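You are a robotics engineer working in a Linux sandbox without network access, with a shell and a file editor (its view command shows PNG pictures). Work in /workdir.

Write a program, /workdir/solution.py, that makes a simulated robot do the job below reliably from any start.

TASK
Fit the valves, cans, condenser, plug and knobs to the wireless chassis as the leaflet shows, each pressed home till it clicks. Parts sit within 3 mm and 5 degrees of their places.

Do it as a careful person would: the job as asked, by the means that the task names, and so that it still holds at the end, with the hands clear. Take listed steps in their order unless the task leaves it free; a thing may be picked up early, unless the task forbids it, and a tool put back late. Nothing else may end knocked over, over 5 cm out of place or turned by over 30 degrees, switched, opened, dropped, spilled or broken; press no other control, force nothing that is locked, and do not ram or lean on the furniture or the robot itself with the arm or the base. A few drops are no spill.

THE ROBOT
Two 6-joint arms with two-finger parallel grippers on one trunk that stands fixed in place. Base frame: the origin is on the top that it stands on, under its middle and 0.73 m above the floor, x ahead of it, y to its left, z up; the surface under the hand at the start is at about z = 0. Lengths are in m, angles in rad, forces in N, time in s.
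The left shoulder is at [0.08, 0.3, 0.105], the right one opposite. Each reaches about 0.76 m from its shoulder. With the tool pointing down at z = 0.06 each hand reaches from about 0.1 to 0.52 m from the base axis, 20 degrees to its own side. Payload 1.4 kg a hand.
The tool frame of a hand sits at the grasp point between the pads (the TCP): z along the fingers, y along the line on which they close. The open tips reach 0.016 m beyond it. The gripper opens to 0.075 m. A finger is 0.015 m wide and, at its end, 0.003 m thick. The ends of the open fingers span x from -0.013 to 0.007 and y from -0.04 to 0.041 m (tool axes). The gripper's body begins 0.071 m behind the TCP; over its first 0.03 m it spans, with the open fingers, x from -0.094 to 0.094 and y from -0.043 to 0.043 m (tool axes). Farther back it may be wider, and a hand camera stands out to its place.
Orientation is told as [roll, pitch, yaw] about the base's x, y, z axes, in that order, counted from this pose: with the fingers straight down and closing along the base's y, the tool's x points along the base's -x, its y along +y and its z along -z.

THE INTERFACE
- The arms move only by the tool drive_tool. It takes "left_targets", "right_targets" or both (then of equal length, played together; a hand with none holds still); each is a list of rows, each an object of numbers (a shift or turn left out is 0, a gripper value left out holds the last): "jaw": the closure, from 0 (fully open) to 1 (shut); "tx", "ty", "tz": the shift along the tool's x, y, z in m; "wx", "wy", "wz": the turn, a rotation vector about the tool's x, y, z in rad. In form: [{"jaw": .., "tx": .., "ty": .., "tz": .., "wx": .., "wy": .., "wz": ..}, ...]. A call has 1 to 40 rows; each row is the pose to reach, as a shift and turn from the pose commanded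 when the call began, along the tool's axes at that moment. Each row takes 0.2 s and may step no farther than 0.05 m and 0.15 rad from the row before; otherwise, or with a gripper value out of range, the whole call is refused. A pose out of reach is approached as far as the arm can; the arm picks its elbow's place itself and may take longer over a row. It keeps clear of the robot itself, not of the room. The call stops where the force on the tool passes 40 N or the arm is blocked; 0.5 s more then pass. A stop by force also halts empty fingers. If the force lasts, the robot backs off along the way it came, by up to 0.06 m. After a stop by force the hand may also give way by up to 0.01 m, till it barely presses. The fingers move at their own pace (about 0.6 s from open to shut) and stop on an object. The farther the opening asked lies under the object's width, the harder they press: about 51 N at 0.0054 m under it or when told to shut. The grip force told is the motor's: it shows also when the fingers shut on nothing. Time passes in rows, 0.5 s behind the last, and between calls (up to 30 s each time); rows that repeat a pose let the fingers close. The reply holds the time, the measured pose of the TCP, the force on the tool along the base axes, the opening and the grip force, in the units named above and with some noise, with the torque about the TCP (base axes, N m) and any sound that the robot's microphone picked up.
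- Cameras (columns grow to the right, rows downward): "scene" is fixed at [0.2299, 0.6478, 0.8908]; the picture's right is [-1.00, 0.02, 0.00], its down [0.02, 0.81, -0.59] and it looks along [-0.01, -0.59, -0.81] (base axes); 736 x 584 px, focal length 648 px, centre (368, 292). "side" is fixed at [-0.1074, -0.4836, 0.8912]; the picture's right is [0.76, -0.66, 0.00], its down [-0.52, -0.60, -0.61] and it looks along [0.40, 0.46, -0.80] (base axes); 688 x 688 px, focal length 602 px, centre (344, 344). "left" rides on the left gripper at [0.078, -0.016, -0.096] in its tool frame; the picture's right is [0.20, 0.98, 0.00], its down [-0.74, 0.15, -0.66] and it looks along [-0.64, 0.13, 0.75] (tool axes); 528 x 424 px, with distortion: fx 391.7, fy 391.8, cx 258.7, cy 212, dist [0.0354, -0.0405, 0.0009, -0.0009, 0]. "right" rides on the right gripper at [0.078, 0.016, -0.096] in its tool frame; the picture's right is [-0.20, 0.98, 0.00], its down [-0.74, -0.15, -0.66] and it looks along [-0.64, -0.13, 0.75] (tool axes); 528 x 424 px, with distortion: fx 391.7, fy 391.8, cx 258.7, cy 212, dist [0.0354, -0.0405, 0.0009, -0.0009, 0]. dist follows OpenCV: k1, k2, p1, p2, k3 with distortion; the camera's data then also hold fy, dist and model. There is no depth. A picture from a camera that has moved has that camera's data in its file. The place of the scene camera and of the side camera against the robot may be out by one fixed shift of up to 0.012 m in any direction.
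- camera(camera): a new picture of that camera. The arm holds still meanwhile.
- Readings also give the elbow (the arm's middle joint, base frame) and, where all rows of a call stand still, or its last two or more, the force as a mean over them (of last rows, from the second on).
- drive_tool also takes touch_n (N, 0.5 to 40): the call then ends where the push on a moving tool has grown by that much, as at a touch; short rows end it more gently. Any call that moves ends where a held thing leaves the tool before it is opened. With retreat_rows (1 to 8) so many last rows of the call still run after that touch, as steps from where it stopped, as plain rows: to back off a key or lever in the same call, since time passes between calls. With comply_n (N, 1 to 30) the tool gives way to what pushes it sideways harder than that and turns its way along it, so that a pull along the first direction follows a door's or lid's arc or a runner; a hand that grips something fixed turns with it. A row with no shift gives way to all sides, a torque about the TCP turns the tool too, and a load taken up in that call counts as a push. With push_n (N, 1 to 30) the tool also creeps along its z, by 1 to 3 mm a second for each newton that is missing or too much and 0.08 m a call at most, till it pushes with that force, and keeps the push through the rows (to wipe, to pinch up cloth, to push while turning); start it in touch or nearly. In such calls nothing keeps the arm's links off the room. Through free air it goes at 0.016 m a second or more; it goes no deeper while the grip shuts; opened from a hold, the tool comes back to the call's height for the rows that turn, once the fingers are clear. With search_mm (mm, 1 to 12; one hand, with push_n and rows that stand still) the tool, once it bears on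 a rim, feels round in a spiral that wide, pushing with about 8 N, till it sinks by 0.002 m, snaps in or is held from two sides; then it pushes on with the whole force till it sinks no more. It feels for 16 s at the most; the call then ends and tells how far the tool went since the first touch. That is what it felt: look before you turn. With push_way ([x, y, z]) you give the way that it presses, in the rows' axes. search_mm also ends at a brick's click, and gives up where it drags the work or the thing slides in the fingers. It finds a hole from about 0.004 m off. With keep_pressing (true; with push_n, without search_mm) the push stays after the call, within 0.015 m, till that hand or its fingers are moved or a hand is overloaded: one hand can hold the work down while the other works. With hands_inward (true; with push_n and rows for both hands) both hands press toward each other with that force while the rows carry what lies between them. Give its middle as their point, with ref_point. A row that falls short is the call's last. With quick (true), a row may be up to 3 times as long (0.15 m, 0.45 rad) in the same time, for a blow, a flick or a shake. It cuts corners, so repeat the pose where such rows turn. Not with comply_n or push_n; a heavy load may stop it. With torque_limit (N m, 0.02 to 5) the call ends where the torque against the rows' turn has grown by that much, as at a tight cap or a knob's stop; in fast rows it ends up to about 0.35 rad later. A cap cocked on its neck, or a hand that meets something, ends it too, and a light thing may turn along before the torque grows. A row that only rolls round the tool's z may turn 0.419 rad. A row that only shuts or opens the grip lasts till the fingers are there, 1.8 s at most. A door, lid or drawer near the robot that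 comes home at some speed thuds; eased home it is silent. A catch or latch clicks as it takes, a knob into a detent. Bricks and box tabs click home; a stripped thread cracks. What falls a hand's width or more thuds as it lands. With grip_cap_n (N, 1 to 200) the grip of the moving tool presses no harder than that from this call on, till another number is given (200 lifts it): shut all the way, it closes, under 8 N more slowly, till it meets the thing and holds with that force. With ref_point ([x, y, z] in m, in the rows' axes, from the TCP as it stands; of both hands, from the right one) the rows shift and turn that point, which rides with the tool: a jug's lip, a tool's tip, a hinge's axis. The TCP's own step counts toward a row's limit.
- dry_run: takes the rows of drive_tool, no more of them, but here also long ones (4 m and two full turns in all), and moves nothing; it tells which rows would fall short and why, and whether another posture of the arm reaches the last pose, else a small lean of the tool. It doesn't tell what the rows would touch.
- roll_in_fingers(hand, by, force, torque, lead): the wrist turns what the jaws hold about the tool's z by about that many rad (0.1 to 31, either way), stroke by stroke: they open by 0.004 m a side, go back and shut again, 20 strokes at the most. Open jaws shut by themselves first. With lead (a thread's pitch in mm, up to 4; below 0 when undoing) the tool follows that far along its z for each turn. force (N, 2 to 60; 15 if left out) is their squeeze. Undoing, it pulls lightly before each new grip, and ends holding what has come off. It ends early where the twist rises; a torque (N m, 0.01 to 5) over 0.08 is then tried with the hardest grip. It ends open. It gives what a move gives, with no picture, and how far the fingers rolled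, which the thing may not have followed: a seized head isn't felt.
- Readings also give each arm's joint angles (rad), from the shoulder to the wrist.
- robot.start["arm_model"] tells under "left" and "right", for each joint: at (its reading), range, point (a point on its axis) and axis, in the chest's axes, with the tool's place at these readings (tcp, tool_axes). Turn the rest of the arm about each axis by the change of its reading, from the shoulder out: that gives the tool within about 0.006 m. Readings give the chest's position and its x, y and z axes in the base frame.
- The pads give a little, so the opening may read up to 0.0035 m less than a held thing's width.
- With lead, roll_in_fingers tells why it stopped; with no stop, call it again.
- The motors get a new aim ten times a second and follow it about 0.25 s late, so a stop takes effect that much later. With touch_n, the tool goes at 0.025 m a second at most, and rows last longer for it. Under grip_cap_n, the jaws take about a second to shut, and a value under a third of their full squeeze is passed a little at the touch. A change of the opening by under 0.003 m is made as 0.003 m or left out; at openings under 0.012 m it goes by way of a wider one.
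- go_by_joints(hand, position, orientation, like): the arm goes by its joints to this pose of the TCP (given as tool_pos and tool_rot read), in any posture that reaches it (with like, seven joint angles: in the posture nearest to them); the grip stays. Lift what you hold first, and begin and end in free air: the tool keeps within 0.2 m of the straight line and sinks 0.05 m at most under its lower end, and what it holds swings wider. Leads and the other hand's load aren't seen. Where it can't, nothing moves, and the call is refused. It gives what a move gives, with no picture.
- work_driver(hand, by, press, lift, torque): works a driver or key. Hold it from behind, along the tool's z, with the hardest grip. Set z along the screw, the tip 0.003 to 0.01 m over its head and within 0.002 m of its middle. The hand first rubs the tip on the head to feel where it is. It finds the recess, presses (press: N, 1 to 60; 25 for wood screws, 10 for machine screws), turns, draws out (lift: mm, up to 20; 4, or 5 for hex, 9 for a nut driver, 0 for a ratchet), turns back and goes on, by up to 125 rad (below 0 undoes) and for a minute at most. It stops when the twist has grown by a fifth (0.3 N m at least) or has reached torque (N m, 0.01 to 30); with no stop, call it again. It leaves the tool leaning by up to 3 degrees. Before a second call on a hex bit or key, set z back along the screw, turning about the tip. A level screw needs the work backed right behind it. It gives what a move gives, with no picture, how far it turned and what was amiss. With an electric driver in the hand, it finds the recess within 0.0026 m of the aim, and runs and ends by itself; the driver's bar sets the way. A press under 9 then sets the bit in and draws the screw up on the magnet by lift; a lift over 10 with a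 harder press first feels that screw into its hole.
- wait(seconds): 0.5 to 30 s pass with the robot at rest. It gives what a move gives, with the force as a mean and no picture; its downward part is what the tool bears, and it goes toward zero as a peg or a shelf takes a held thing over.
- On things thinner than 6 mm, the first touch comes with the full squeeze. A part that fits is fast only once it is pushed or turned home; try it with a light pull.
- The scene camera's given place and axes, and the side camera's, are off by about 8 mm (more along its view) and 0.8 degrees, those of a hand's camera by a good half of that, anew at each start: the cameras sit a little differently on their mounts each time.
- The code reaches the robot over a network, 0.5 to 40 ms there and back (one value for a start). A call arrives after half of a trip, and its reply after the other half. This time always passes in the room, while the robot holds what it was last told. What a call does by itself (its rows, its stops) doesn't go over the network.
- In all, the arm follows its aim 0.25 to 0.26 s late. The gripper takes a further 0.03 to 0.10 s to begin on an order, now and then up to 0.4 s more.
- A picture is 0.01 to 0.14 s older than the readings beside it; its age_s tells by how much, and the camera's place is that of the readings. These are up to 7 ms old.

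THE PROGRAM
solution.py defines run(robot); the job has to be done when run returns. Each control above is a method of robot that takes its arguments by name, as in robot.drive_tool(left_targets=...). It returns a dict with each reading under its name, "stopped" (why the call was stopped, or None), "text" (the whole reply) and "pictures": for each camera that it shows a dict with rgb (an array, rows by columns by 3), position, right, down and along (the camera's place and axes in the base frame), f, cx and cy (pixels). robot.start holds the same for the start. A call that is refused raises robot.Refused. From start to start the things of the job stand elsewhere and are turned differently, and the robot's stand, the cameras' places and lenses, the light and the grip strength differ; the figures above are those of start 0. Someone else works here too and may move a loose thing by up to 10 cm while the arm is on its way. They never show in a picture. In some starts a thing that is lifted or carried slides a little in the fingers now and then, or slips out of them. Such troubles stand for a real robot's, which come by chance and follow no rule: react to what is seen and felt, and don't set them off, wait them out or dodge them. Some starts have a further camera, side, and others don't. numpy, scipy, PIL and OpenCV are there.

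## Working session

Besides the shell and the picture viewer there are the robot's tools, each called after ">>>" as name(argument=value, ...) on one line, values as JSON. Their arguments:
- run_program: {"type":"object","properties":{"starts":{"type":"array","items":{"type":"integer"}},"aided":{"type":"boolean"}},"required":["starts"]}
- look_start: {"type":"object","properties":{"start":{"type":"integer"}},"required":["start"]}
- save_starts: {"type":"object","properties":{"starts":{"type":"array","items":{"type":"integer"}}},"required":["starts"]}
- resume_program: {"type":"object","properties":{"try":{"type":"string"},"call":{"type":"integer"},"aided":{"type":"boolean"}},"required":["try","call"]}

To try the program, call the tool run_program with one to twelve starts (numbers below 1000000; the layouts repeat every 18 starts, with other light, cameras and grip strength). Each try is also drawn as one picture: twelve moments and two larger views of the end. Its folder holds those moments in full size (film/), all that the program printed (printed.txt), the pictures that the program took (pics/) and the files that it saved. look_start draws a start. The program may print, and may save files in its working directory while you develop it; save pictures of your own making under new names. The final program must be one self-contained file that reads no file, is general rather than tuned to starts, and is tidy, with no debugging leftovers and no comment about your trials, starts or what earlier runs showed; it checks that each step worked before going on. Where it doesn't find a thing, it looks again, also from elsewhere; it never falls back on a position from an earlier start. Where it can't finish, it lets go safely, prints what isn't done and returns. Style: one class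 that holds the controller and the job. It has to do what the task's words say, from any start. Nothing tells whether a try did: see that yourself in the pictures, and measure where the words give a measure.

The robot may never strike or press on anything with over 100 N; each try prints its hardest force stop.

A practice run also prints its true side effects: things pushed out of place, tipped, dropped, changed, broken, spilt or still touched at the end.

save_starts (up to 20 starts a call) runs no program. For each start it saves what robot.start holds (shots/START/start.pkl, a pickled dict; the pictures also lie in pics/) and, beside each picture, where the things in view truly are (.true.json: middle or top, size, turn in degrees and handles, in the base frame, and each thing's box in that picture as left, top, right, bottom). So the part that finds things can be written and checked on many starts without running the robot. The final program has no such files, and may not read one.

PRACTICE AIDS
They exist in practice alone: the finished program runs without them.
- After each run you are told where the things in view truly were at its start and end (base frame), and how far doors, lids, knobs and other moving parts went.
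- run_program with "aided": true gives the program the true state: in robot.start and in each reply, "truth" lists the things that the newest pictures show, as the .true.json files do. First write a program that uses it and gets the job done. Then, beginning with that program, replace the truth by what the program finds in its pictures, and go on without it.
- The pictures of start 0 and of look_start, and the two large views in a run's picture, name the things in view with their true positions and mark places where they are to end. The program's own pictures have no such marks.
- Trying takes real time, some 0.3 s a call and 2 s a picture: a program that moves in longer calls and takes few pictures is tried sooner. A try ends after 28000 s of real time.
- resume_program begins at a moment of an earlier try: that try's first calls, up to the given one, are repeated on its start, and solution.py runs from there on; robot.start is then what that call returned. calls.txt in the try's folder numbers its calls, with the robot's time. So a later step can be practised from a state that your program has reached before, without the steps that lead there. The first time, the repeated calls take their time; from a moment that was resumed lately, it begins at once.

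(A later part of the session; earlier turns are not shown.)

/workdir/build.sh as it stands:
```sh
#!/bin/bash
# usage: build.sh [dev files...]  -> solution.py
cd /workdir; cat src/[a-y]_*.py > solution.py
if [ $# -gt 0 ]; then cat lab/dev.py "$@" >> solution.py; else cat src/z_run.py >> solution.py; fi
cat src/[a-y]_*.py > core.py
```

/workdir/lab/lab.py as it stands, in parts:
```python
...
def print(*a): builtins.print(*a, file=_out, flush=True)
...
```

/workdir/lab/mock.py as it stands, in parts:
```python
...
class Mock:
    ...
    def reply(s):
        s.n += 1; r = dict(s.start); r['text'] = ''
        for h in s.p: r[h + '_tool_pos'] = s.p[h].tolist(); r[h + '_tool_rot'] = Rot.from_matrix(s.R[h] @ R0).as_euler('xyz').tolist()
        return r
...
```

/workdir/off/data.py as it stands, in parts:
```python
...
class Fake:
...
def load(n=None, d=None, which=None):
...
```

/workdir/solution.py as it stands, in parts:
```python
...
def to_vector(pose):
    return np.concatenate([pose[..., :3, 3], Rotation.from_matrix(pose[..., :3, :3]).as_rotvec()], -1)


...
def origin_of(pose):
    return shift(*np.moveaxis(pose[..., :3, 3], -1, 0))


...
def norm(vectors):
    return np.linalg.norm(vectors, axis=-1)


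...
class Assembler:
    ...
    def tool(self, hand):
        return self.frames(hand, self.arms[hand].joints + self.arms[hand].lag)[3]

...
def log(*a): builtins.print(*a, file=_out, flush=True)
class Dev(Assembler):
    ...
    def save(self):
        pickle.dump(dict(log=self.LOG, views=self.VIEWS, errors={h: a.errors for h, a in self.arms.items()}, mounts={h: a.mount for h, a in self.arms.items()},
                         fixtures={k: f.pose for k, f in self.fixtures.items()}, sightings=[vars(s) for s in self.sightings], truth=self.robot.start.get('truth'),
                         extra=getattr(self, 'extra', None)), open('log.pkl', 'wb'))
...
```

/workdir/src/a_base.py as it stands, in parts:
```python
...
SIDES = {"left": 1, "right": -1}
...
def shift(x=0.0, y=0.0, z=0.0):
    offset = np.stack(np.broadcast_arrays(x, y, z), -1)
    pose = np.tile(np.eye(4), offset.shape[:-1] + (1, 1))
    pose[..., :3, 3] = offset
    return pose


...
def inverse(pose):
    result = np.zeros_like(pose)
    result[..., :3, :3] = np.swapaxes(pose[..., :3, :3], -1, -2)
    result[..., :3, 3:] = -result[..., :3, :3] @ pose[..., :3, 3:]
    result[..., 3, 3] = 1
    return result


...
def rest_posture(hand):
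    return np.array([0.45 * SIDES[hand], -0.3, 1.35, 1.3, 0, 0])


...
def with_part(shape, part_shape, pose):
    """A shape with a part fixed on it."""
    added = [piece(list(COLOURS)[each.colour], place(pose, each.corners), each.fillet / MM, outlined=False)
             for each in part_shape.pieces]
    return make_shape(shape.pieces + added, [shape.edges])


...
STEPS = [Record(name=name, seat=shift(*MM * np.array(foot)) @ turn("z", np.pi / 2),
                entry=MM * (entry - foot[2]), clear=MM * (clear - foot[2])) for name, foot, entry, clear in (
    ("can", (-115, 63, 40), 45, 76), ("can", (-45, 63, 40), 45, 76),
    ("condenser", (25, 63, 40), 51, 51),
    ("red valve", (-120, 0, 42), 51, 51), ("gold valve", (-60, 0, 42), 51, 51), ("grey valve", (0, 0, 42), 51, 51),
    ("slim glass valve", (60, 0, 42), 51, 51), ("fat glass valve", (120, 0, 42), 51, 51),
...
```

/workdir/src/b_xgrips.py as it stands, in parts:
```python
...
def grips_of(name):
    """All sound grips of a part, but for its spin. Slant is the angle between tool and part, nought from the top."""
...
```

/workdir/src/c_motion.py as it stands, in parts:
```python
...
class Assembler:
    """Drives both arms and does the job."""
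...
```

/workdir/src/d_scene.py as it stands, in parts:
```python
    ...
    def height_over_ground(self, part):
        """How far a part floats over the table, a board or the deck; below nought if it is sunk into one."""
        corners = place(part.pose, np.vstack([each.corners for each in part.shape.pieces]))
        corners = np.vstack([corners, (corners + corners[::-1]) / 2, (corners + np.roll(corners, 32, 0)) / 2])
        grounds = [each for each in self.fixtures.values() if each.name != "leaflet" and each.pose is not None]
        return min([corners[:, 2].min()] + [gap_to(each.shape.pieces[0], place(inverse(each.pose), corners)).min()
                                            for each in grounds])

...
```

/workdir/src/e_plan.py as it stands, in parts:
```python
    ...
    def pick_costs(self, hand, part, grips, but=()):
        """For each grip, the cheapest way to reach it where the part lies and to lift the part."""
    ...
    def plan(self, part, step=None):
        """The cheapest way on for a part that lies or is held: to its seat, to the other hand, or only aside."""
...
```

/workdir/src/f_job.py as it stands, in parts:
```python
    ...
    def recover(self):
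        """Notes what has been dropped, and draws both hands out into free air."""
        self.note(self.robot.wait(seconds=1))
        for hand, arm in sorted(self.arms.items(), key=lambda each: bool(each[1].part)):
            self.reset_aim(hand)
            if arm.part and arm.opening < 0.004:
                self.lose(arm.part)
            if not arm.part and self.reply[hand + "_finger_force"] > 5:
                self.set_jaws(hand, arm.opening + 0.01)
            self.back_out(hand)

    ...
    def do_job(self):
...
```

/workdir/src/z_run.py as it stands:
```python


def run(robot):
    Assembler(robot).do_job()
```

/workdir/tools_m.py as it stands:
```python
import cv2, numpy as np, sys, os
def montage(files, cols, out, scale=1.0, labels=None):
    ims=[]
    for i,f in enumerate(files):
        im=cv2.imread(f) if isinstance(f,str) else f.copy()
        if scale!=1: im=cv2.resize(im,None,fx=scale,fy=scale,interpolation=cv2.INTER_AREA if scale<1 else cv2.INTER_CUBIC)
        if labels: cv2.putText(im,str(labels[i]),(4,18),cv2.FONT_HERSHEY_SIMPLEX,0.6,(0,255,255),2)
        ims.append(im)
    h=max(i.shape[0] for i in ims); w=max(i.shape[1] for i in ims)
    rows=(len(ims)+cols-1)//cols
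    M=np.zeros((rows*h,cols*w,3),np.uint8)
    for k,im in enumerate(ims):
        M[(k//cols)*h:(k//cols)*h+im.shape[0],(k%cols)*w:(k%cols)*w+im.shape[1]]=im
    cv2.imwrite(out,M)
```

```bash
cd /workdir && ./build.sh && python3 -c "import core" && python3 -m pyflakes solution.py 2>/dev/null | head; ls start0/pics; ls runs
```

```text
000_left.json
000_left.png
000_right.json
000_right.png
000_scene.json
000_scene.png
000_side.json
000_side.png
002_start3
003_start0
004_start0
005_start0
006_start0
007_start0
008_start0
009_start0
010_start0
011_start0
012_start0
013_start0
014_start0
015_start0
016_start1
016_start2
016_start3
016_start4
016_start5
016_start6
016_start7
016_start8
016_start9
017_start10
017_start11
017_start12
017_start13
017_start14
017_start15
017_start16
017_start17
018_start0
019_start0
```

View /workdir/start0/pics/000_scene.png

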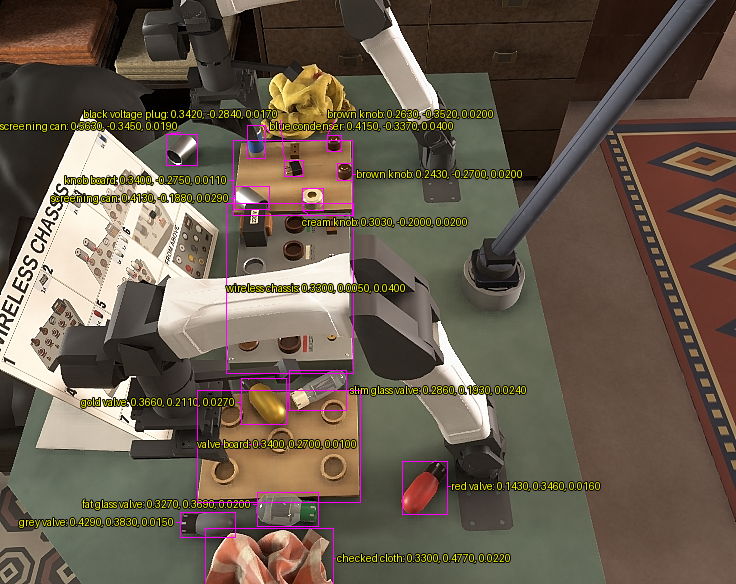

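```bash
cd /workdir/off && cat > p1.py <<'EOF'
from data import *
import time
def world(n):
    W=pickle.load(open(f'/workdir/tmp/world{n}.pkl','rb')); S=Assembler(Fake(n))
    for h,a in S.arms.items(): a.errors=W['e'][h]; a.joints=rest_posture(h); a.aim=a.joints
    for k,p in W['f'].items(): S.fixtures[k].pose=p
    P=list(W['p'])
    for part in S.parts:
        k=[i for i,(nm,_) in enumerate(P) if nm==part.name][0]; part.pose=P.pop(k)[1]
        h=S.height_over_ground(part); part.pose=shift(z=-h*(h<0.003))@part.pose
    S.clutter=W['c']; return S
sl=lambda g: (round(np.degrees(np.arctan2(-g[2,0],-g[2,2]))),round(1000*g[2,3]))
if __name__=='__main__':
  for n in map(int,sys.argv[1:]):
    S=world(n); print('start',n)
    for part,step in zip(list(S.parts),STEPS):
        t0=time.time()
        P=S.plan(part,step)
        tilt=round(np.degrees(np.arccos(part.pose[2,2])))
        kind='put' if P.put is not None else 'pass' if P.passing else 'ASIDE'
        g=inverse(part.pose)@P.tool
        pick=min(S.pick_costs(h,part,grips_of(part.name)).costs.min() for h in SIDES)
        print('  %-17s'%part.name,part.pose[:3,3].round(2),tilt,P.hand[0],kind,'cost %.1f minpick %.1f'%(P.cost,pick),sl(g),P.passing and sl(P.passing.second),round(time.time()-t0,1),'<<<<' if P.cost>6 else '',flush=True)
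        S.chassis.shape=with_part(S.chassis.shape,part.shape,step.seat); S.parts=[p for p in S.parts if p is not part]
EOF
export OMP_NUM_THREADS=1; (python3 p1.py 0 1 2 3 > /tmp/pa.txt 2>&1 &) ; timeout 560 python3 p1.py 4 5 8 10 > /tmp/pb.txt 2>&1; cat /tmp/pa.txt /tmp/pb.txt
```

```text
start 0
  can               [ 0.39 -0.17  0.03] 90 r pass cost 2.1 minpick 0.0 (100, 6) (30, 47) 9.3 
  can               [ 0.57 -0.33  0.02] 90 r pass cost 2.1 minpick 0.5 (-80, 8) (20, 42) 8.5 
  condenser         [ 0.4  -0.34  0.01] 1 r put cost 0.0 minpick 0.0 (20, 32) None 6.8 
  red valve         [0.12 0.32 0.02] 90 l put cost 3.4 minpick 0.9 (60, 43) None 8.0 
  gold valve        [0.39 0.17 0.03] 90 l pass cost 1.7 minpick 0.1 (-60, 14) (40, 65) 10.7 
  grey valve        [0.46 0.38 0.01] 88 l pass cost 1.8 minpick 0.1 (-80, 13) (30, 49) 9.3 
  slim glass valve  [0.32 0.21 0.03] 92 l pass cost 1.6 minpick 0.0 (-90, 12) (10, 67) 19.2 
  fat glass valve   [0.29 0.37 0.02] 90 l pass cost 2.8 minpick 1.3 (110, 4) (10, 57) 8.0 
  plug              [ 0.35 -0.28  0.02] 94 r pass cost 3.8 minpick 1.0 (-100, 15) (20, 31) 3.9 
  brown knob        [ 0.25 -0.35  0.01] 1 r put cost 0.9 minpick 0.3 (-10, 20) None 7.5 
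  cream knob        [ 0.29 -0.2   0.01] 2 r put cost 0.6 minpick 0.3 (0, 20) None 21.3 
  brown knob        [ 0.23 -0.27  0.01] 2 r put cost 0.6 minpick 0.3 (0, 19) None 16.5 
start 1
  can               [ 0.42 -0.21  0.01] 0 r put cost 0.2 minpick 0.0 (30, 27) None 9.6 
  can               [ 0.52 -0.32  0.02] 90 r pass cost 2.1 minpick 0.1 (-70, 10) (30, 44) 8.3 
  condenser         [ 0.41 -0.36  0.03] 90 r pass cost 1.7 minpick 0.0 (-90, 12) (10, 52) 9.4 
  red valve         [0.32 0.32 0.03] 90 l pass cost 1.8 minpick 0.1 (100, 6) (30, 47) 7.2 
  gold valve        [0.41 0.24 0.01] 1 l put cost 0.0 minpick 0.0 (10, 47) None 9.8 
  grey valve        [0.41 0.32 0.01] 0 l put cost 0.0 minpick 0.0 (10, 32) None 5.8 
  slim glass valve  [0.26 0.23 0.  ] 2 l put cost 0.0 minpick 0.0 (20, 47) None 17.0 
  fat glass valve   [0.35 0.38 0.02] 91 l pass cost 2.1 minpick 0.4 (-90, 12) (10, 57) 7.8 
  plug              [ 0.46 -0.37  0.02] 108 r pass cost 5.6 minpick 3.1 (-130, 10) (10, 34) 3.0 
  brown knob        [ 0.27 -0.35  0.01] 1 r put cost 0.9 minpick 0.3 (-10, 20) None 5.4 
  cream knob        [ 0.34 -0.17  0.01] 24 r put cost 1.5 minpick 0.1 (-20, 17) None 14.4 
  brown knob        [ 0.34 -0.27  0.01] 2 r put cost 0.5 minpick 0.3 (0, 19) None 12.6 
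start 2
  can               [ 0.35 -0.17  0.02] 89 r pass cost 4.1 minpick 1.7 (-105, 26) (50, 19) 6.0 
  can               [ 0.41 -0.28  0.01] 1 r put cost 0.0 minpick 0.0 (30, 32) None 9.5 
  condenser         [ 0.41 -0.3   0.03] 90 r pass cost 1.6 minpick 0.1 (-100, 16) (20, 47) 9.8 
  red valve         [0.25 0.32 0.03] 90 l pass cost 2.3 minpick 0.0 (90, 12) (30, 57) 8.4 
  gold valve        [0.43 0.23 0.01] 1 l put cost 0.0 minpick 0.0 (20, 47) None 12.2 
  grey valve        [0.42 0.31 0.01] 0 l put cost 0.0 minpick 0.0 (20, 37) None 5.1 
  slim glass valve  [0.33 0.21 0.02] 91 l pass cost 1.8 minpick 0.2 (130, 7) (20, 62) 14.3 
  fat glass valve   [0.36 0.38 0.03] 90 l put cost 1.5 minpick 0.0 (60, 47) None 8.7 
  plug              [ 0.27 -0.34  0.02] 93 r pass cost 4.1 minpick 1.1 (-90, 14) (20, 31) 3.8 
  brown knob        [ 0.22 -0.24  0.01] 34 r put cost 1.9 minpick 0.2 (-10, 19) None 14.6 
  cream knob        [ 0.35 -0.25  0.01] 3 r put cost 0.6 minpick 0.3 (0, 19) None 14.8 
  brown knob        [ 0.31 -0.31  0.01] 2 r put cost 0.6 minpick 0.3 (0, 19) None 15.0 
start 3
  can               [ 0.45 -0.17  0.03] 90 r pass cost 1.7 minpick 0.0 (-80, 13) (30, 42) 9.3 
  can               [ 0.4  -0.32  0.03] 90 r pass cost 1.5 minpick 0.0 (-100, 11) (20, 42) 9.7 
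  condenser         [ 0.45 -0.33  0.03] 102 r pass cost 1.6 minpick 0.0 (140, 7) (10, 52) 8.1 
  red valve         [0.23 0.37 0.02] 90 l pass cost 2.7 minpick 0.8 (-100, 35) (30, 59) 6.6 
  gold valve        [0.41 0.23 0.01] 0 l put cost 0.0 minpick 0.0 (20, 47) None 9.2 
  grey valve        [0.4  0.32 0.01] 0 l put cost 0.0 minpick 0.0 (10, 37) None 5.9 
  slim glass valve  [0.25 0.2  0.03] 92 l pass cost 1.6 minpick 0.1 (130, 34) (30, 69) 15.9 
  fat glass valve   [0.33 0.27 0.01] 0 l put cost 0.0 minpick 0.0 (10, 42) None 7.2 
  plug              [ 0.27 -0.19  0.02] 104 r pass cost 3.6 minpick 0.4 (-110, 19) (20, 34) 3.0 
  brown knob        [ 0.26 -0.22  0.01] 2 l put cost 1.0 minpick 0.3 (40, 19) None 9.1 
start 4
  can               [ 0.35 -0.22  0.03] 90 r pass cost 1.7 minpick 0.0 (-100, 26) (30, 44) 9.4 
  can               [ 0.44 -0.34  0.03] 107 r pass cost 1.7 minpick 0.0 (140, 16) (30, 44) 9.0 
  condenser         [ 0.5  -0.27  0.01] 78 r pass cost 2.0 minpick 0.0 (-60, 11) (40, 55) 9.5 
  red valve         [0.39 0.36 0.02] 90 l pass cost 3.6 minpick 0.3 (100, 10) (10, 57) 7.6 
  gold valve        [0.45 0.23 0.01] 1 l put cost 0.0 minpick 0.0 (20, 47) None 10.0 
  grey valve        [0.38 0.35 0.02] 89 l pass cost 1.7 minpick 0.1 (-90, 12) (20, 47) 10.6 
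  slim glass valve  [0.21 0.27 0.02] 93 l pass cost 1.7 minpick 0.0 (-110, 16) (20, 67) 11.0 
  fat glass valve   [0.42 0.17 0.03] 90 l pass cost 1.8 minpick 0.0 (-80, 13) (30, 59) 7.4 
  plug              [ 0.23 -0.22  0.02] 94 l pass cost 4.7 minpick 0.9 (130, 7) (20, 31) 3.2 
  brown knob        [ 0.45 -0.22  0.01] 2 r put cost 0.5 minpick 0.2 (0, 19) None 14.7 
  cream knob        [ 0.34 -0.26  0.01] 2 r put cost 0.5 minpick 0.3 (0, 19) None 14.2 
  brown knob        [ 0.29 -0.34  0.01] 2 r put cost 0.6 minpick 0.3 (0, 19) None 9.2 
start 5
  can               [ 0.42 -0.21  0.01] 0 r put cost 0.0 minpick 0.0 (20, 27) None 7.3 
  can               [ 0.48 -0.2   0.02] 90 r pass cost 2.3 minpick 0.5 (80, 4) (30, 49) 9.7 
  condenser         [ 0.46 -0.31  0.03] 90 r pass cost 1.8 minpick 0.2 (-80, 13) (20, 47) 8.6 
  red valve         [0.34 0.39 0.01] 85 l pass cost 4.3 minpick 2.3 (-80, 19) (30, 52) 5.9 
  gold valve        [0.43 0.39 0.02] 91 l pass cost 1.5 minpick 0.0 (-90, 12) (20, 62) 7.5 
  grey valve        [0.43 0.27 0.01] 0 l put cost 0.0 minpick 0.0 (20, 32) None 9.0 
  slim glass valve  [0.25 0.25 0.03] 92 l put cost 1.5 minpick 0.0 (60, 56) None 14.2 
  fat glass valve   [0.3  0.15 0.03] 90 l pass cost 1.5 minpick 0.0 (-80, 12) (10, 57) 9.9 
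  plug              [ 0.25 -0.37  0.02] 91 r pass cost 5.4 minpick 2.5 (-90, 14) (10, 34) 2.7 
  brown knob        [ 0.28 -0.18  0.01] 1 r put cost 1.0 minpick 0.3 (40, 19) None 11.1 
  cream knob        [ 0.35 -0.25  0.01] 2 r put cost 0.7 minpick 0.3 (10, 20) None 14.1 
  brown knob        [ 0.27 -0.27  0.01] 2 r put cost 0.6 minpick 0.3 (0, 19) None 15.3 
start 8
  can               [ 0.44 -0.14  0.03] 90 r pass cost 1.6 minpick 0.0 (-80, 13) (30, 44) 8.2 
  can               [ 0.41 -0.21  0.03] 90 r pass cost 1.6 minpick 0.0 (-90, 12) (10, 42) 7.8 
  condenser         [ 0.52 -0.28  0.02] 91 r pass cost 1.8 minpick 0.1 (-80, 18) (30, 54) 8.1 
  red valve         [0.56 0.35 0.02] 90 l put cost 4.1 minpick 1.1 (60, 43) None 6.6 
  gold valve        [0.3  0.24 0.03] 90 l pass cost 2.1 minpick 0.0 (130, 2) (30, 57) 12.5 
  grey valve        [0.35 0.42 0.02] 90 l pass cost 1.8 minpick 0.1 (-90, 17) (30, 49) 10.3 
  slim glass valve  [0.44 0.29 0.02] 90 l pass cost 2.0 minpick 0.2 (-90, 47) (30, 77) 11.1 
  fat glass valve   [0.33 0.33 0.01] 1 l put cost 0.0 minpick 0.0 (20, 52) None 5.5 
  plug              [ 0.34 -0.29  0.01] 4 r put cost 0.3 minpick 0.2 (10, 31) None 2.4 
  brown knob        [ 0.23 -0.2   0.01] 3 l put cost 1.0 minpick 0.3 (40, 19) None 13.0 
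  cream knob        [ 0.32 -0.18  0.01] 2 r put cost 0.7 minpick 0.3 (10, 20) None 14.8 
  brown knob        [ 0.25 -0.28  0.01] 2 r put cost 0.6 minpick 0.3 (0, 19) None 15.3 
start 10
  can               [ 0.35 -0.08  0.03] 90 r pass cost 1.8 minpick 0.0 (-70, 15) (30, 47) 9.0 
  can               [ 0.44 -0.2   0.03] 90 r pass cost 1.7 minpick 0.0 (100, 6) (10, 47) 7.4 
  condenser         [ 0.39 -0.27  0.03] 92 r pass cost 1.6 minpick 0.0 (-90, 12) (10, 52) 9.1 
  red valve         [0.25 0.28 0.02] 90 l pass cost 19.7 minpick 15.6 (90, 7) (70, 45) 5.1 <<<<
  gold valve        [0.32 0.43 0.03] 100 l pass cost 2.1 minpick 0.0 (100, 6) (50, 57) 7.1 
  grey valve        [0.43 0.41 0.01] 0 l put cost 0.0 minpick 0.0 (10, 32) None 5.5 
  slim glass valve  [0.27 0.39 0.03] 107 l pass cost 1.6 minpick 0.0 (-110, 14) (20, 52) 10.9 
  fat glass valve   [0.41 0.35 0.03] 91 l pass cost 1.7 minpick 0.0 (-90, 12) (10, 57) 8.8 
  plug              [ 0.31 -0.25  0.02] 93 r pass cost 4.9 minpick 0.6 (-110, 25) (20, 34) 2.5 
  brown knob        [ 0.25 -0.09  0.01] 2 l put cost 0.7 minpick 0.3 (10, 20) None 16.6 
  cream knob        [ 0.4  -0.11  0.01] 2 r put cost 0.9 minpick 0.3 (20, 19) None 12.8 
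  brown knob        [ 0.29 -0.22  0.01] 4 r put cost 0.6 minpick 0.3 (0, 19) None 12.4 
```

```bash
cd /workdir && cat > lab/j1.py <<'EOF'


def _sl(g): return (round(np.degrees(np.arctan2(-g[2, 0], -g[2, 2]))), round(1000 * g[2, 3]))
def _v(p): 
    v = to_vector(p); return '[%s mm | %s deg]' % (' '.join('%.1f' % x for x in 1000 * v[:3]), ' '.join('%.1f' % x for x in np.degrees(v[3:])))
class Job(Dev):
    depth = 0
    def say(self, *a): log('%6.1f %5.0f' % (self.reply['time_s'], time.time() - self.t0), 'c%d' % len(self.LOG), ' ' * self.depth, *a)
    def __init__(self, robot):
        self.t0 = time.time(); super().__init__(robot)
    def true_of(self, name, at):
        key = name.split()[0] if 'valve' in name or 'knob' in name else name
        c = [t for t in self.truth or [] if key in t['name'] and name.split()[-1] in t['name'] and 'board' not in t['name']]
        return min(c, key=lambda t: norm(np.subtract(t['centre'], at))) if c else None
    def look(self, hand):
        v = super().look(hand); return v
    def see_part(self, view, part, pose, pivot, spread):
        try: seen = super().see_part(view, part, pose, pivot, spread)
        finally:
            b = self.seen; m = shift(z=part.shape.length / 2); t = self.true_of(part.name, (b.pose @ m)[:3, 3])
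            self.VIEWS[view.index].setdefault('seen', []).append((part.name, pose, b.pose))
            self.say('see v%d %s rating %.2f n %d moved' % (view.index, part.name, b.rating, b.count), _v(inverse(pivot) @ b.pose @ inverse(pose) @ pivot), 'tilt %.1f' % np.degrees(np.arccos(b.pose[2, 2])),
                     t and ('TRUE d', np.round(1000 * ((b.pose @ m)[:3, 3] - t['centre']), 1).tolist(), 'tilt', t.get('tilt'), 'foot', t.get('foot_top_z')))
        return seen
    def see_chassis(self, view):
        p = super().see_chassis(view); self.VIEWS[view.index]['chassis'] = p
        self.say('chassis off', _v(inverse(self.chassis.pose) @ p)); return p
    def see_seat(self, hand, seat):
        goal, view = super().see_seat(hand, seat); self.say('part against seat', _v(inverse(goal) @ self.arms[hand].part.pose)); return goal, view
    def settle(self, hand, tool, within=0.001, tries=4, point=np.eye(4), learn=True):
        n = len(self.LOG); before = _v(inverse(tool @ point) @ self.tool(hand) @ point); super().settle(hand, tool, within, tries, point, learn)
        self.say('settle', before, '->', _v(inverse(tool @ point) @ self.tool(hand) @ point), len(self.LOG) - n)
    def nudge(self, hand, tool, force=0.0, learn=False):
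        super().nudge(hand, tool, force, learn)
        if force or not learn and self.arms[hand].part: self.say('nudge F', force, 'miss', _v(origin_of(inverse(tool)) @ origin_of(self.tool(hand))), 'z %.1f' % (1000 * self.arms[hand].part.pose[2, 3]), self.reply[hand + '_force'])
    def set_jaws(self, hand, opening):
        super().set_jaws(hand, opening); self.say('jaws', hand, '%.1f -> %.1f' % (1000 * opening, 1000 * self.arms[hand].opening), self.reply[hand + '_finger_force'])
    def plan(self, part, step=None):
        P = super().plan(part, step); g = inverse(part.pose) @ P.tool
        self.say('plan', part.name, P.hand, 'put' if P.put is not None else 'pass' if P.passing else 'ASIDE', 'cost %.1f' % P.cost, _sl(g), 'w %.1f' % (1000 * P.width), P.passing and _sl(P.passing.second)); return P
    def fit_part(self, *a, **k):
        self.fitted = super().fit_part(*a, **k); return self.fitted
    def accept(self, part, found, views):
        old = part.pose; super().accept(part, found, views); m = shift(z=part.shape.length / 2)
        self.say('accept', part.name, 'rating %.2f' % found.rating, (part.pose @ m)[:3, 3], 'tilt %.0f' % np.degrees(np.arccos(part.pose[2, 2])), 'votes %.1f' % part.votes, '' if old is None else 'moved %.1f' % (1000 * norm((part.pose @ m - old @ m)[:3, 3])))
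    def lose(self, part):
        self.say('LOSE', part.name, part.hand); super().lose(part)
    def attempt(self, work, *arguments):
        def logged(*a):
            try: work(*a)
            except Exception as e:
                self.say('TROUBLE', repr(e), ' < '.join('%s:%d' % (f.name, f.lineno) for f in traceback.extract_tb(e.__traceback__)[::-1] if f.name not in ('traced', 'logged')))
                self.troubles = getattr(self, 'troubles', 0) + 1
                if self.troubles > MOST_TROUBLES: raise SystemError('enough')
                raise
        if work == self.recover:
            try: logged()
            except (Trouble, self.robot.Refused): pass
        else: super().attempt(logged, *arguments)
        self.save()
def _trace(name):
    def traced(self, *a, **k):
        self.say(name.upper(), *[x if isinstance(x, str) else x.name for x in a if isinstance(x, str) or hasattr(x, 'name')]); self.depth += 1
        try: return getattr(super(Job, self), name)(*a, **k)
        finally: self.depth -= 1
    setattr(Job, name, traced)
for _n in 'work_on survey_table learn_arm find_parts inspect seek pick take pass_on set_aside put_in lower set_upright press let_go recover back_out find_chassis_again in_the_way'.split():
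    if hasattr(Assembler, _n): _trace(_n)
MOST_TROUBLES = 8
def run(robot):
    J = Job(robot)
    try: J.do_job()
    except SystemError: print('gave up')
    except Exception: log(traceback.format_exc()); print(traceback.format_exc()[-600:])
    finally: J.say('END', [s.name for s in J.undone]); J.save()
EOF
./build.sh lab/j1.py && python3 -c "import ast;ast.parse(open('solution.py').read())"
```

```text
(no output)
```

>>> run_program(starts=[0], aided=true)

```text
start 0: the program ran to its end; ended at 1474 s after 901 calls; force stops 1, the hardest at 40 N; side effects: ra valve4 is still touched; picture: runs/020_start0/film.png
truly, at the start (base frame, m): wireless chassis middle [0.33, 0.005, 0.04], turned -90.0 degrees; red valve middle [0.143, 0.346, 0.016], turned 139.0 degrees; gold valve middle [0.366, 0.211, 0.027], turned 35.0 degrees; grey valve middle [0.429, 0.383, 0.015], turned 86.0 degrees; slim glass valve middle [0.286, 0.193, 0.024], turned 128.0 degrees; fat glass valve middle [0.327, 0.369, 0.02], turned 83.0 degrees; screening can middle [0.413, -0.188, 0.029], turned 137.0 degrees; screening can middle [0.563, -0.345, 0.019], turned 152.0 degrees; blue condenser middle [0.415, -0.337, 0.04], turned -90.0 degrees; brown knob middle [0.263, -0.352, 0.02], turned 45.0 degrees; cream knob middle [0.303, -0.2, 0.02], turned -92.0 degrees; brown knob middle [0.243, -0.27, 0.02], turned -9.0 degrees; black voltage plug middle [0.342, -0.284, 0.017], turned -73.0 degrees; valve board middle [0.34, 0.27, 0.01], turned -90.0 degrees; knob board middle [0.34, -0.275, 0.011], turned -90.0 degrees; checked cloth middle [0.33, 0.477, 0.022], its own corners [[0.297, 0.388, 0.001], [0.413, 0.452, 0.001], [0.427, 0.48, 0.001], [0.192,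 0.529, 0.001]], 28% lying open
truly, at the end (base frame, m): wireless chassis middle [0.33, 0.005, 0.04], turned -90.0 degrees; red valve middle [0.192, 0.436, 0.016], turned -114.0 degrees; gold valve middle [0.33, 0.066, 0.085], turned 107.0 degrees; grey valve middle [0.33, 0.005, 0.076], turned 0.0 degrees; slim glass valve middle [0.33, -0.054, 0.086], turned -172.0 degrees; fat glass valve middle [0.331, -0.117, 0.095], turned -98.0 degrees; screening can middle [0.393, 0.12, 0.066], turned 133.0 degrees; screening can middle [0.393, 0.05, 0.066], turned -123.0 degrees; blue condenser middle [0.393, -0.02, 0.07], turned -92.0 degrees; brown knob middle [0.263, -0.352, 0.02], turned 45.0 degrees; cream knob middle [0.303, -0.2, 0.02], turned -91.0 degrees; brown knob middle [0.243, -0.27, 0.02], turned -9.0 degrees; black voltage plug middle [0.342, -0.284, 0.017], turned -73.0 degrees; knob board middle [0.34, -0.275, 0.011], turned -90.0 degrees; wireless leaflet middle [0.583, 0.061, 0.133], turned -94.0 degrees; checked cloth middle [0.33, 0.477, 0.022], its own corners [[0.297, 0.388, 0.001], [0.413, 0.452, 0.001], [0.427, 0.48, 0.001], [0.192, 0.529, 0.001]], 28% lying open
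Trouble: the red valve didn't click.
Trouble: the chassis isn't where it was.
Trouble: the chassis isn't where it was.
Trouble: the chassis isn't where it was.
Trouble: the chassis isn't where it was.
Trouble: the chassis isn't where it was.
Trouble: the chassis isn't where it was.
Trouble: stopped in row 3 (right hand): the force on the tool passed its limit at 40 N (the readings are from after the stop); the commanded pose is now the measured one.
gave up
```

```bash
cd /workdir/runs/020_start0 && wc out.txt && grep -v "settle\|jaws\|BACK_OUT" out.txt | cut -c1-210 | head -150
```

```text
  805 14246 74498 out.txt
   4.9     3 c5  SURVEY_TABLE
   4.9     3 c5   LEARN_ARM left
 111.1    91 c34   LEARN_ARM right
 225.8   186 c66   FIND_PARTS
 225.8   207 c66    accept slim glass valve rating 0.95 [0.2851 0.1907 0.0244] tilt 93 votes 0.0 
 225.8   207 c66    accept gold valve rating 0.92 [0.3656 0.2067 0.0271] tilt 90 votes 0.0 
 225.8   207 c66    accept can rating 0.92 [ 0.4053 -0.1946  0.029 ] tilt 90 votes 2.2 
 225.8   207 c66    accept condenser rating 0.92 [ 0.405  -0.3434  0.0403] tilt 1 votes 0.0 
 225.8   207 c66    accept cream knob rating 0.91 [ 0.2946 -0.2046  0.0209] tilt 3 votes 0.0 
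 225.8   207 c66    accept fat glass valve rating 0.91 [0.3299 0.3675 0.0201] tilt 90 votes 0.0 
 225.8   207 c66    accept brown knob rating 0.89 [ 0.2344 -0.2737  0.0203] tilt 1 votes 0.0 
 225.8   207 c66    accept grey valve rating 0.89 [0.4331 0.3791 0.015 ] tilt 90 votes 0.0 
 225.8   207 c66    accept brown knob rating 0.89 [ 0.2525 -0.3558  0.0203] tilt 2 votes 0.0 
 225.8   207 c66    accept red valve rating 0.88 [0.144  0.3449 0.0161] tilt 90 votes 0.0 
 225.8   207 c66    accept can rating 0.87 [ 0.5534 -0.3537  0.0229] tilt 91 votes 0.2 
 225.8   212 c66    accept plug rating 0.87 [ 0.3327 -0.2889  0.0178] tilt 93 votes 0.0 
 225.8   214 c66   accept can rating 0.92 [ 0.405  -0.1942  0.0291] tilt 90 votes 4.4 moved 0.5
 225.8   215 c66   accept can rating 0.89 [ 0.5524 -0.3535  0.0193] tilt 91 votes 0.9 moved 3.7
 225.8   215 c66   accept condenser rating 0.92 [ 0.4045 -0.3431  0.0401] tilt 1 votes 0.0 moved 0.6
 225.8   215 c66   accept red valve rating 0.88 [0.1444 0.3448 0.0162] tilt 91 votes 0.0 moved 0.5
 225.8   215 c66   accept gold valve rating 0.93 [0.3653 0.2067 0.0271] tilt 90 votes 0.0 moved 0.3
 225.8   216 c66   accept grey valve rating 0.89 [0.4322 0.3785 0.015 ] tilt 90 votes 0.0 moved 1.0
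 225.8   216 c66   accept slim glass valve rating 0.95 [0.2851 0.1908 0.0244] tilt 93 votes 0.0 moved 0.1
 225.8   216 c66   accept fat glass valve rating 0.91 [0.3293 0.3663 0.0202] tilt 91 votes 0.0 moved 1.3
 225.8   216 c66   accept plug rating 0.87 [ 0.3321 -0.2886  0.018 ] tilt 93 votes 0.0 moved 0.7
 225.8   217 c66   accept brown knob rating 0.89 [ 0.2341 -0.273   0.0204] tilt 2 votes 0.0 moved 0.7
 225.8   217 c66   accept cream knob rating 0.91 [ 0.2944 -0.2039  0.0209] tilt 3 votes 0.0 moved 0.8
 225.8   217 c66   accept brown knob rating 0.89 [ 0.2521 -0.355   0.0206] tilt 3 votes 0.0 moved 0.9
 225.8   217 c66   FIND_PARTS
 225.8   218 c66  WORK_ON can
 225.8   218 c66   INSPECT can
 275.9   256 c72    LOSE can None
 275.9   256 c72    accept plug rating 0.84 [ 0.3328 -0.2895  0.0178] tilt 89 votes 0.0 moved 1.2
 275.9   256 c72    accept cream knob rating 0.81 [ 0.2967 -0.2085  0.0259] tilt 3 votes 0.0 moved 7.1
 275.9   256 c72   SEEK can
 306.2   280 c80    accept condenser rating 0.90 [ 0.4076 -0.3409  0.0404] tilt 2 votes 0.0 moved 3.8
 306.2   281 c80    accept plug rating 0.85 [ 0.3329 -0.2884  0.0191] tilt 96 votes 0.0 moved 1.7
 306.2   281 c80    accept brown knob rating 0.78 [ 0.2363 -0.2771  0.026 ] tilt 3 votes 0.0 moved 7.3
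 306.2   281 c80    accept cream knob rating 0.89 [ 0.2954 -0.2045  0.0205] tilt 2 votes 0.0 moved 6.8
 306.2   281 c80    FIND_PARTS
 306.2   283 c80     accept can rating 0.92 [ 0.3851 -0.2505  0.029 ] tilt 90 votes 1.8 
 306.2   283 c80  WORK_ON can
 306.2   283 c80   INSPECT can
 321.6   296 c84    accept can rating 0.90 [ 0.3852 -0.2508  0.0291] tilt 90 votes 2.6 moved 0.4
 321.6   296 c84    accept condenser rating 0.87 [ 0.4102 -0.3437  0.0402] tilt 1 votes 0.0 moved 3.8
 321.6   296 c84    accept plug rating 0.86 [ 0.3322 -0.2897  0.0183] tilt 89 votes 0.0 moved 1.6
 321.6   297 c84    accept cream knob rating 0.85 [ 0.2965 -0.2063  0.0204] tilt 175 votes -0.0 moved 2.1
 321.6   304 c84   plan can right pass cost 1.7 (-80, 18) w 38.0 (30, 47)
 321.6   304 c84   PICK can
 321.6   304 c84    TAKE right can
 333.8   312 c86     see v49 can rating 0.91 n 192 moved [-0.9 -0.8 -0.6 mm | -0.4 0.5 0.0 deg] tilt 90.3 ('TRUE d', [-8.7, -5.4, 1.0], 'tilt', 90, 'foot', [0.002, 0.056])
 336.5   314 c88     see v50 can rating 0.93 n 204 moved [0.2 1.8 0.2 mm | 0.3 -0.1 -0.0 deg] tilt 90.2 ('TRUE d', [-6.9, -5.2, 0.7], 'tilt', 90, 'foot', [0.002, 0.056])
 347.0   327 c96    see v51 can rating 0.92 n 183 moved [1.6 -0.6 0.0 mm | 0.1 0.1 0.1 deg] tilt 90.2 ('TRUE d', [-8.3, -5.8, 2.1], 'tilt', 90, 'foot', [0.049, 0.102])
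 347.0   330 c96   plan can right pass cost 1.5 (-80, 18) w 38.0 (30, 47)
 347.0   330 c96   PASS_ON can
 356.8   346 c98    see v52 can rating 0.89 n 183 moved [-0.0 -0.0 0.2 mm | -0.0 0.1 -0.1 deg] tilt 83.3 ('TRUE d', [-7.1, -3.6, 0.0], 'tilt', 83, 'foot', [0.126, 0.182])
 356.8   346 c98    TAKE left can
 367.0   362 c102     see v53 can rating 0.90 n 147 moved [0.1 1.1 -0.1 mm | 0.4 -0.2 0.0 deg] tilt 82.9 ('TRUE d', [-6.9, -4.0, 0.5], 'tilt', 83, 'foot', [0.125, 0.181])
 374.4   372 c108     see v54 can rating 0.91 n 153 moved [0.7 0.5 0.1 mm | -0.0 0.2 -0.0 deg] tilt 83.1 ('TRUE d', [-7.2, -3.9, -0.3], 'tilt', 83, 'foot', [0.125, 0.181])
 380.3   380 c113    LET_GO right can
 387.4   390 c116    see v55 can rating 0.89 n 180 moved [0.4 0.0 -0.1 mm | -0.2 -0.2 -0.1 deg] tilt 82.8 ('TRUE d', [-8.3, -4.7, -0.4], 'tilt', 82, 'foot', [0.123, 0.179])
 387.4   390 c116   plan can left put cost 0.1 (30, 47) w 38.0 None
 387.4   390 c116   PUT_IN can can
 395.1   401 c118    see v56 can rating 0.91 n 180 moved [0.1 -0.1 -0.2 mm | -0.0 -0.1 -0.1 deg] tilt 0.4 ('TRUE d', [-0.9, -5.5, -0.2], 'tilt', 1, 'foot', [0.1, 0.153])
 395.1   401 c118    chassis off [0.6 -0.5 -0.1 mm | 0.1 -0.2 -0.1 deg]
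 395.1   401 c118    part against seat [-1.1 -0.5 61.2 mm | 0.6 0.2 0.2 deg]
 400.1   408 c122    see v57 can rating 0.91 n 179 moved [0.2 -0.1 -0.2 mm | -0.1 -0.0 -0.0 deg] tilt 0.1 ('TRUE d', [0.0, -5.1, 1.1], 'tilt', 1, 'foot', [0.081, 0.133])
 400.1   408 c122    chassis off [1.0 1.8 1.1 mm | 0.5 -0.2 0.2 deg]
 400.1   408 c122    part against seat [-1.5 0.8 40.9 mm | 0.1 0.5 -0.1 deg]
 408.6   421 c129    see v58 can rating 0.90 n 180 moved [-0.1 0.0 0.1 mm | 0.0 0.1 -0.1 deg] tilt 0.4 ('TRUE d', [-0.6, -5.5, 0.3], 'tilt', 0, 'foot', [0.053, 0.105])
 408.6   421 c129    chassis off [0.5 1.0 0.3 mm | 0.2 -0.2 0.1 deg]
 408.6   421 c129    part against seat [0.2 -0.8 13.1 mm | 0.1 -0.1 0.1 deg]
 408.6   421 c129    LOWER left
 412.2   426 c132     nudge F 0.0 miss [325.5 -270.3 238.6 mm | 0.0 0.0 0.0 deg] z 47.0 [1.7, -0.6, 2.1]
 413.3   428 c133     nudge F 0.0 miss [325.4 -268.4 233.6 mm | 0.0 0.0 0.0 deg] z 43.8 [2.8, -1.8, 1.1]
 414.4   430 c134     nudge F 0.0 miss [324.3 -268.8 231.5 mm | 0.0 0.0 0.0 deg] z 43.4 [1.7, 0.4, 1.8]
 415.6   431 c135     nudge F 0.0 miss [322.8 -269.1 228.6 mm | 0.0 0.0 0.0 deg] z 42.3 [2.5, 0.7, 1.8]
 416.7   433 c136    nudge F 6 miss [324.6 -268.7 229.6 mm | 0.0 0.0 0.0 deg] z 41.4 [-2.6, 1.4, 2.4]
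 416.7   433 c136    SET_UPRIGHT left can
 416.7   434 c136     see v59 can rating 0.89 n 181 moved [0.1 -0.1 -0.3 mm | -0.2 -0.2 0.0 deg] tilt 0.3 ('TRUE d', [-1.0, -4.6, 0.4], 'tilt', 0, 'foot', [0.041, 0.093])
 416.7   434 c136     chassis off [-0.3 0.3 -0.3 mm | 0.1 -0.1 0.1 deg]
 416.7   434 c136     part against seat [0.3 0.3 1.7 mm | -0.2 -0.0 0.3 deg]
 416.7   434 c136     see v59 can rating 0.88 n 181 moved [0.2 0.2 -0.1 mm | 0.0 0.0 0.0 deg] tilt 0.2 ('TRUE d', [-1.1, -4.8, 0.3], 'tilt', 0, 'foot', [0.041, 0.093])
 416.7   434 c136    PRESS left
 418.1   437 c137     nudge F 12 miss [324.0 -267.8 228.5 mm | 0.0 0.0 0.0 deg] z 40.6 [0.5, 0.0, 11.0]
 419.2   439 c138     nudge F 16 miss [322.1 -267.9 227.1 mm | 0.0 0.0 0.0 deg] z 40.1 [-1.5, 1.0, 13.6]
 420.3   441 c139     nudge F 19 miss [321.5 -267.2 226.6 mm | 0.0 0.0 0.0 deg] z 39.7 [-1.1, -0.1, 18.1]
 421.4   443 c140     nudge F 22 miss [319.9 -266.5 226.2 mm | 0.0 0.0 0.0 deg] z 39.3 [-1.8, 0.5, 20.3]
  heard 422.5 snap
 422.5   445 c141     nudge F 25 miss [318.2 -263.9 223.6 mm | 0.0 0.0 0.0 deg] z 35.6 [-2.2, 1.3, 22.4]
 424.4   449 c142    nudge F 0.0 miss [319.0 -264.2 228.5 mm | 0.0 0.0 0.0 deg] z 40.3 [-2.5, 0.7, 0.5]
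 424.4   449 c142    LET_GO left can
 428.3   452 c144  WORK_ON can
 428.3   452 c144   INSPECT can
 454.3   470 c151    accept can rating 0.86 [ 0.5534 -0.3551  0.019 ] tilt 90 votes 1.5 moved 1.9
 454.3   476 c151   plan can right pass cost 2.2 (-80, 13) w 38.0 (30, 47)
 454.3   476 c151   PICK can
 454.3   476 c151    TAKE right can
 465.6   484 c154     see v63 can rating 0.85 n 196 moved [-5.0 0.2 0.2 mm | 0.1 0.3 0.0 deg] tilt 90.4 ('TRUE d', [-9.5, -10.3, 5.1], 'tilt', 90, 'foot', [-0.007, 0.045])
 474.2   490 c161     see v64 can rating 0.85 n 204 moved [2.2 -0.9 -0.2 mm | -0.1 -0.2 0.0 deg] tilt 90.2 ('TRUE d', [-10.2, -9.7, 2.9], 'tilt', 90, 'foot', [-0.007, 0.045])
 483.5   498 c168    see v65 can rating 0.81 n 195 moved [0.1 -0.6 1.2 mm | 0.3 0.2 -0.2 deg] tilt 89.7 ('TRUE d', [-9.9, -8.5, 3.4], 'tilt', 90, 'foot', [0.038, 0.091])
 483.5   500 c168   plan can right pass cost 2.0 (-80, 13) w 38.0 (20, 42)
 483.5   500 c168   PASS_ON can
 492.2   510 c170    see v66 can rating 0.90 n 196 moved [0.2 0.0 -0.2 mm | 0.0 -0.0 -0.0 deg] tilt 55.5 ('TRUE d', [0.1, -4.3, 0.5], 'tilt', 55, 'foot', [0.145, 0.206])
 492.2   510 c170    TAKE left can
 498.1   518 c172     see v67 can rating 0.87 n 161 moved [4.0 3.5 0.7 mm | 0.5 -0.6 0.0 deg] tilt 54.7 ('TRUE d', [-3.2, -3.4, -3.3], 'tilt', 55, 'foot', [0.145, 0.206])
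 504.4   527 c177     see v68 can rating 0.87 n 171 moved [0.1 -0.2 -0.5 mm | 0.1 -0.4 0.0 deg] tilt 54.4 ('TRUE d', [-2.7, -3.3, -2.5], 'tilt', 55, 'foot', [0.144, 0.205])
 514.8   541 c186    LET_GO right can
 524.1   552 c190    see v69 can rating 0.92 n 192 moved [0.3 -0.0 0.4 mm | 0.1 0.0 0.0 deg] tilt 54.8 ('TRUE d', [-1.5, -3.5, -0.4], 'tilt', 55, 'foot', [0.145, 0.206])
 524.1   552 c190   plan can left put cost 0.0 (20, 43) w 38.0 None
 524.1   552 c190   PUT_IN can can
 530.9   561 c192    see v70 can rating 0.89 n 192 moved [-0.0 0.0 0.1 mm | -0.1 0.3 0.1 deg] tilt 0.5 ('TRUE d', [-1.6, -5.5, -0.2], 'tilt', 1, 'foot', [0.1, 0.152])
 530.9   561 c192    chassis off [0.7 0.9 0.1 mm | 0.2 -0.4 -0.2 deg]
 530.9   561 c192    part against seat [-0.6 -0.5 59.8 mm | 0.9 0.2 0.2 deg]
 536.0   568 c196    see v71 can rating 0.83 n 194 moved [0.2 -0.1 -0.3 mm | -0.2 -0.2 0.0 deg] tilt 0.5 ('TRUE d', [-2.8, -5.7, 0.9], 'tilt', 1, 'foot', [0.077, 0.129])
 536.0   568 c196    chassis off [1.6 0.4 1.0 mm | 0.2 -0.4 0.1 deg]
 536.0   568 c196    part against seat [-2.5 0.6 37.0 mm | 0.4 0.7 -0.1 deg]
 542.5   576 c201    see v72 can rating 0.79 n 192 moved [-0.1 0.0 0.1 mm | 0.2 0.1 -0.1 deg] tilt 0.3 ('TRUE d', [-2.3, -4.7, 0.6], 'tilt', 0, 'foot', [0.05, 0.102])
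 542.5   576 c201    chassis off [0.2 1.0 1.0 mm | 0.1 -0.2 0.1 deg]
 542.5   576 c201    part against seat [0.6 -1.5 9.7 mm | -0.1 -0.0 0.0 deg]
 542.5   576 c201    LOWER left
 549.4   585 c207     nudge F 0.0 miss [376.3 -348.0 190.8 mm | 0.0 0.0 0.0 deg] z 47.4 [3.3, -2.6, 1.5]
 550.5   587 c208     nudge F 0.0 miss [375.0 -347.5 186.4 mm | 0.0 0.0 0.0 deg] z 44.9 [2.8, -0.8, 2.3]
 551.6   588 c209     nudge F 0.0 miss [373.8 -347.5 184.6 mm | 0.0 0.0 0.0 deg] z 44.9 [6.2, -3.5, 2.1]
 552.8   590 c210     nudge F 0.0 miss [372.8 -347.1 179.7 mm | 0.0 0.0 0.0 deg] z 41.9 [4.0, -3.0, 3.1]
 553.9   591 c211    nudge F 6 miss [373.4 -346.3 180.0 mm | 0.0 0.0 0.0 deg] z 41.2 [-0.8, -1.3, 3.9]
 553.9   591 c211    SET_UPRIGHT left can
 553.9   592 c211     see v73 can rating 0.79 n 165 moved [0.2 -0.1 -0.2 mm | 0.0 0.1 0.0 deg] tilt 0.1 ('TRUE d', [-2.6, -5.9, 0.2], 'tilt', 0, 'foot', [0.041, 0.093])
 553.9   592 c211     chassis off [1.0 -0.2 0.3 mm | -0.1 -0.1 0.0 deg]
 553.9   592 c211     part against seat [0.2 0.3 1.1 mm | 0.1 0.0 0.1 deg]
 553.9   592 c211     see v73 can rating 0.79 n 165 moved [0.1 0.1 -0.1 mm | -0.1 0.1 -0.0 deg] tilt 0.2 ('TRUE d', [-2.7, -6.1, 0.2], 'tilt', 0, 'foot', [0.041, 0.093])
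 553.9   592 c211    PRESS left
 555.2   594 c212     nudge F 12 miss [374.0 -346.4 179.3 mm | 0.0 0.0 0.0 deg] z 40.9 [-3.2, 1.8, 9.5]
 556.4   595 c213     nudge F 16 miss [372.6 -345.2 179.1 mm | 0.0 0.0 0.0 deg] z 40.1 [2.2, -0.7, 16.0]
 557.5   597 c214     nudge F 19 miss [371.9 -345.1 177.7 mm | 0.0 0.0 0.0 deg] z 39.6 [-1.2, 1.9, 16.0]
  heard 558.6 snap
 558.6   599 c215     nudge F 22 miss [370.3 -344.4 176.0 mm | 0.0 0.0 0.0 deg] z 38.1 [-2.3, 1.8, 18.2]
 560.5   601 c216    nudge F 0.0 miss [370.4 -344.9 178.9 mm | 0.0 0.0 0.0 deg] z 40.7 [-2.2, 1.5, -2.0]
 560.5   601 c216    LET_GO left can
 564.8   605 c218  WORK_ON condenser
 564.8   605 c218   INSPECT condenser
 586.3   621 c225    accept condenser rating 0.89 [ 0.4054 -0.3434  0.0401] tilt 1 votes 0.0 moved 4.8
 586.3   621 c225    accept plug rating 0.85 [ 0.3329 -0.2879  0.0188] tilt 96 votes 0.0 moved 2.0
 586.3   625 c225   plan condenser right put cost 0.0 (20, 32) w 30.0 None
 586.3   625 c225   PICK condenser
 586.3   625 c225    TAKE right condenser
 601.0   636 c229     see v77 condenser rating 0.92 n 230 moved [1.5 1.3 2.3 mm | 0.7 -0.5 0.0 deg] tilt 0.7 ('TRUE d', [-8.1, -5.1, 2.5], 'tilt', 0, 'foot', [0.01, 0.07])
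 607.1   641 c234     see v78 condenser rating 0.90 n 250 moved [-0.1 -0.5 0.6 mm | -0.3 0.1 -0.0 deg] tilt 0.5 ('TRUE d', [-8.3, -5.6, 3.1], 'tilt', 0, 'foot', [0.01, 0.07])
 617.4   653 c242    see v79 condenser rating 0.83 n 198 moved [0.3 -1.0 2.0 mm | -0.7 1.1 0.2 deg] tilt 1.1 ('TRUE d', [-9.0, -4.6, 2.2], 'tilt', 0, 'foot', [0.058, 0.118])
 617.4   654 c242   plan condenser right put cost 0.0 (21, 33) w 30.0 None
```

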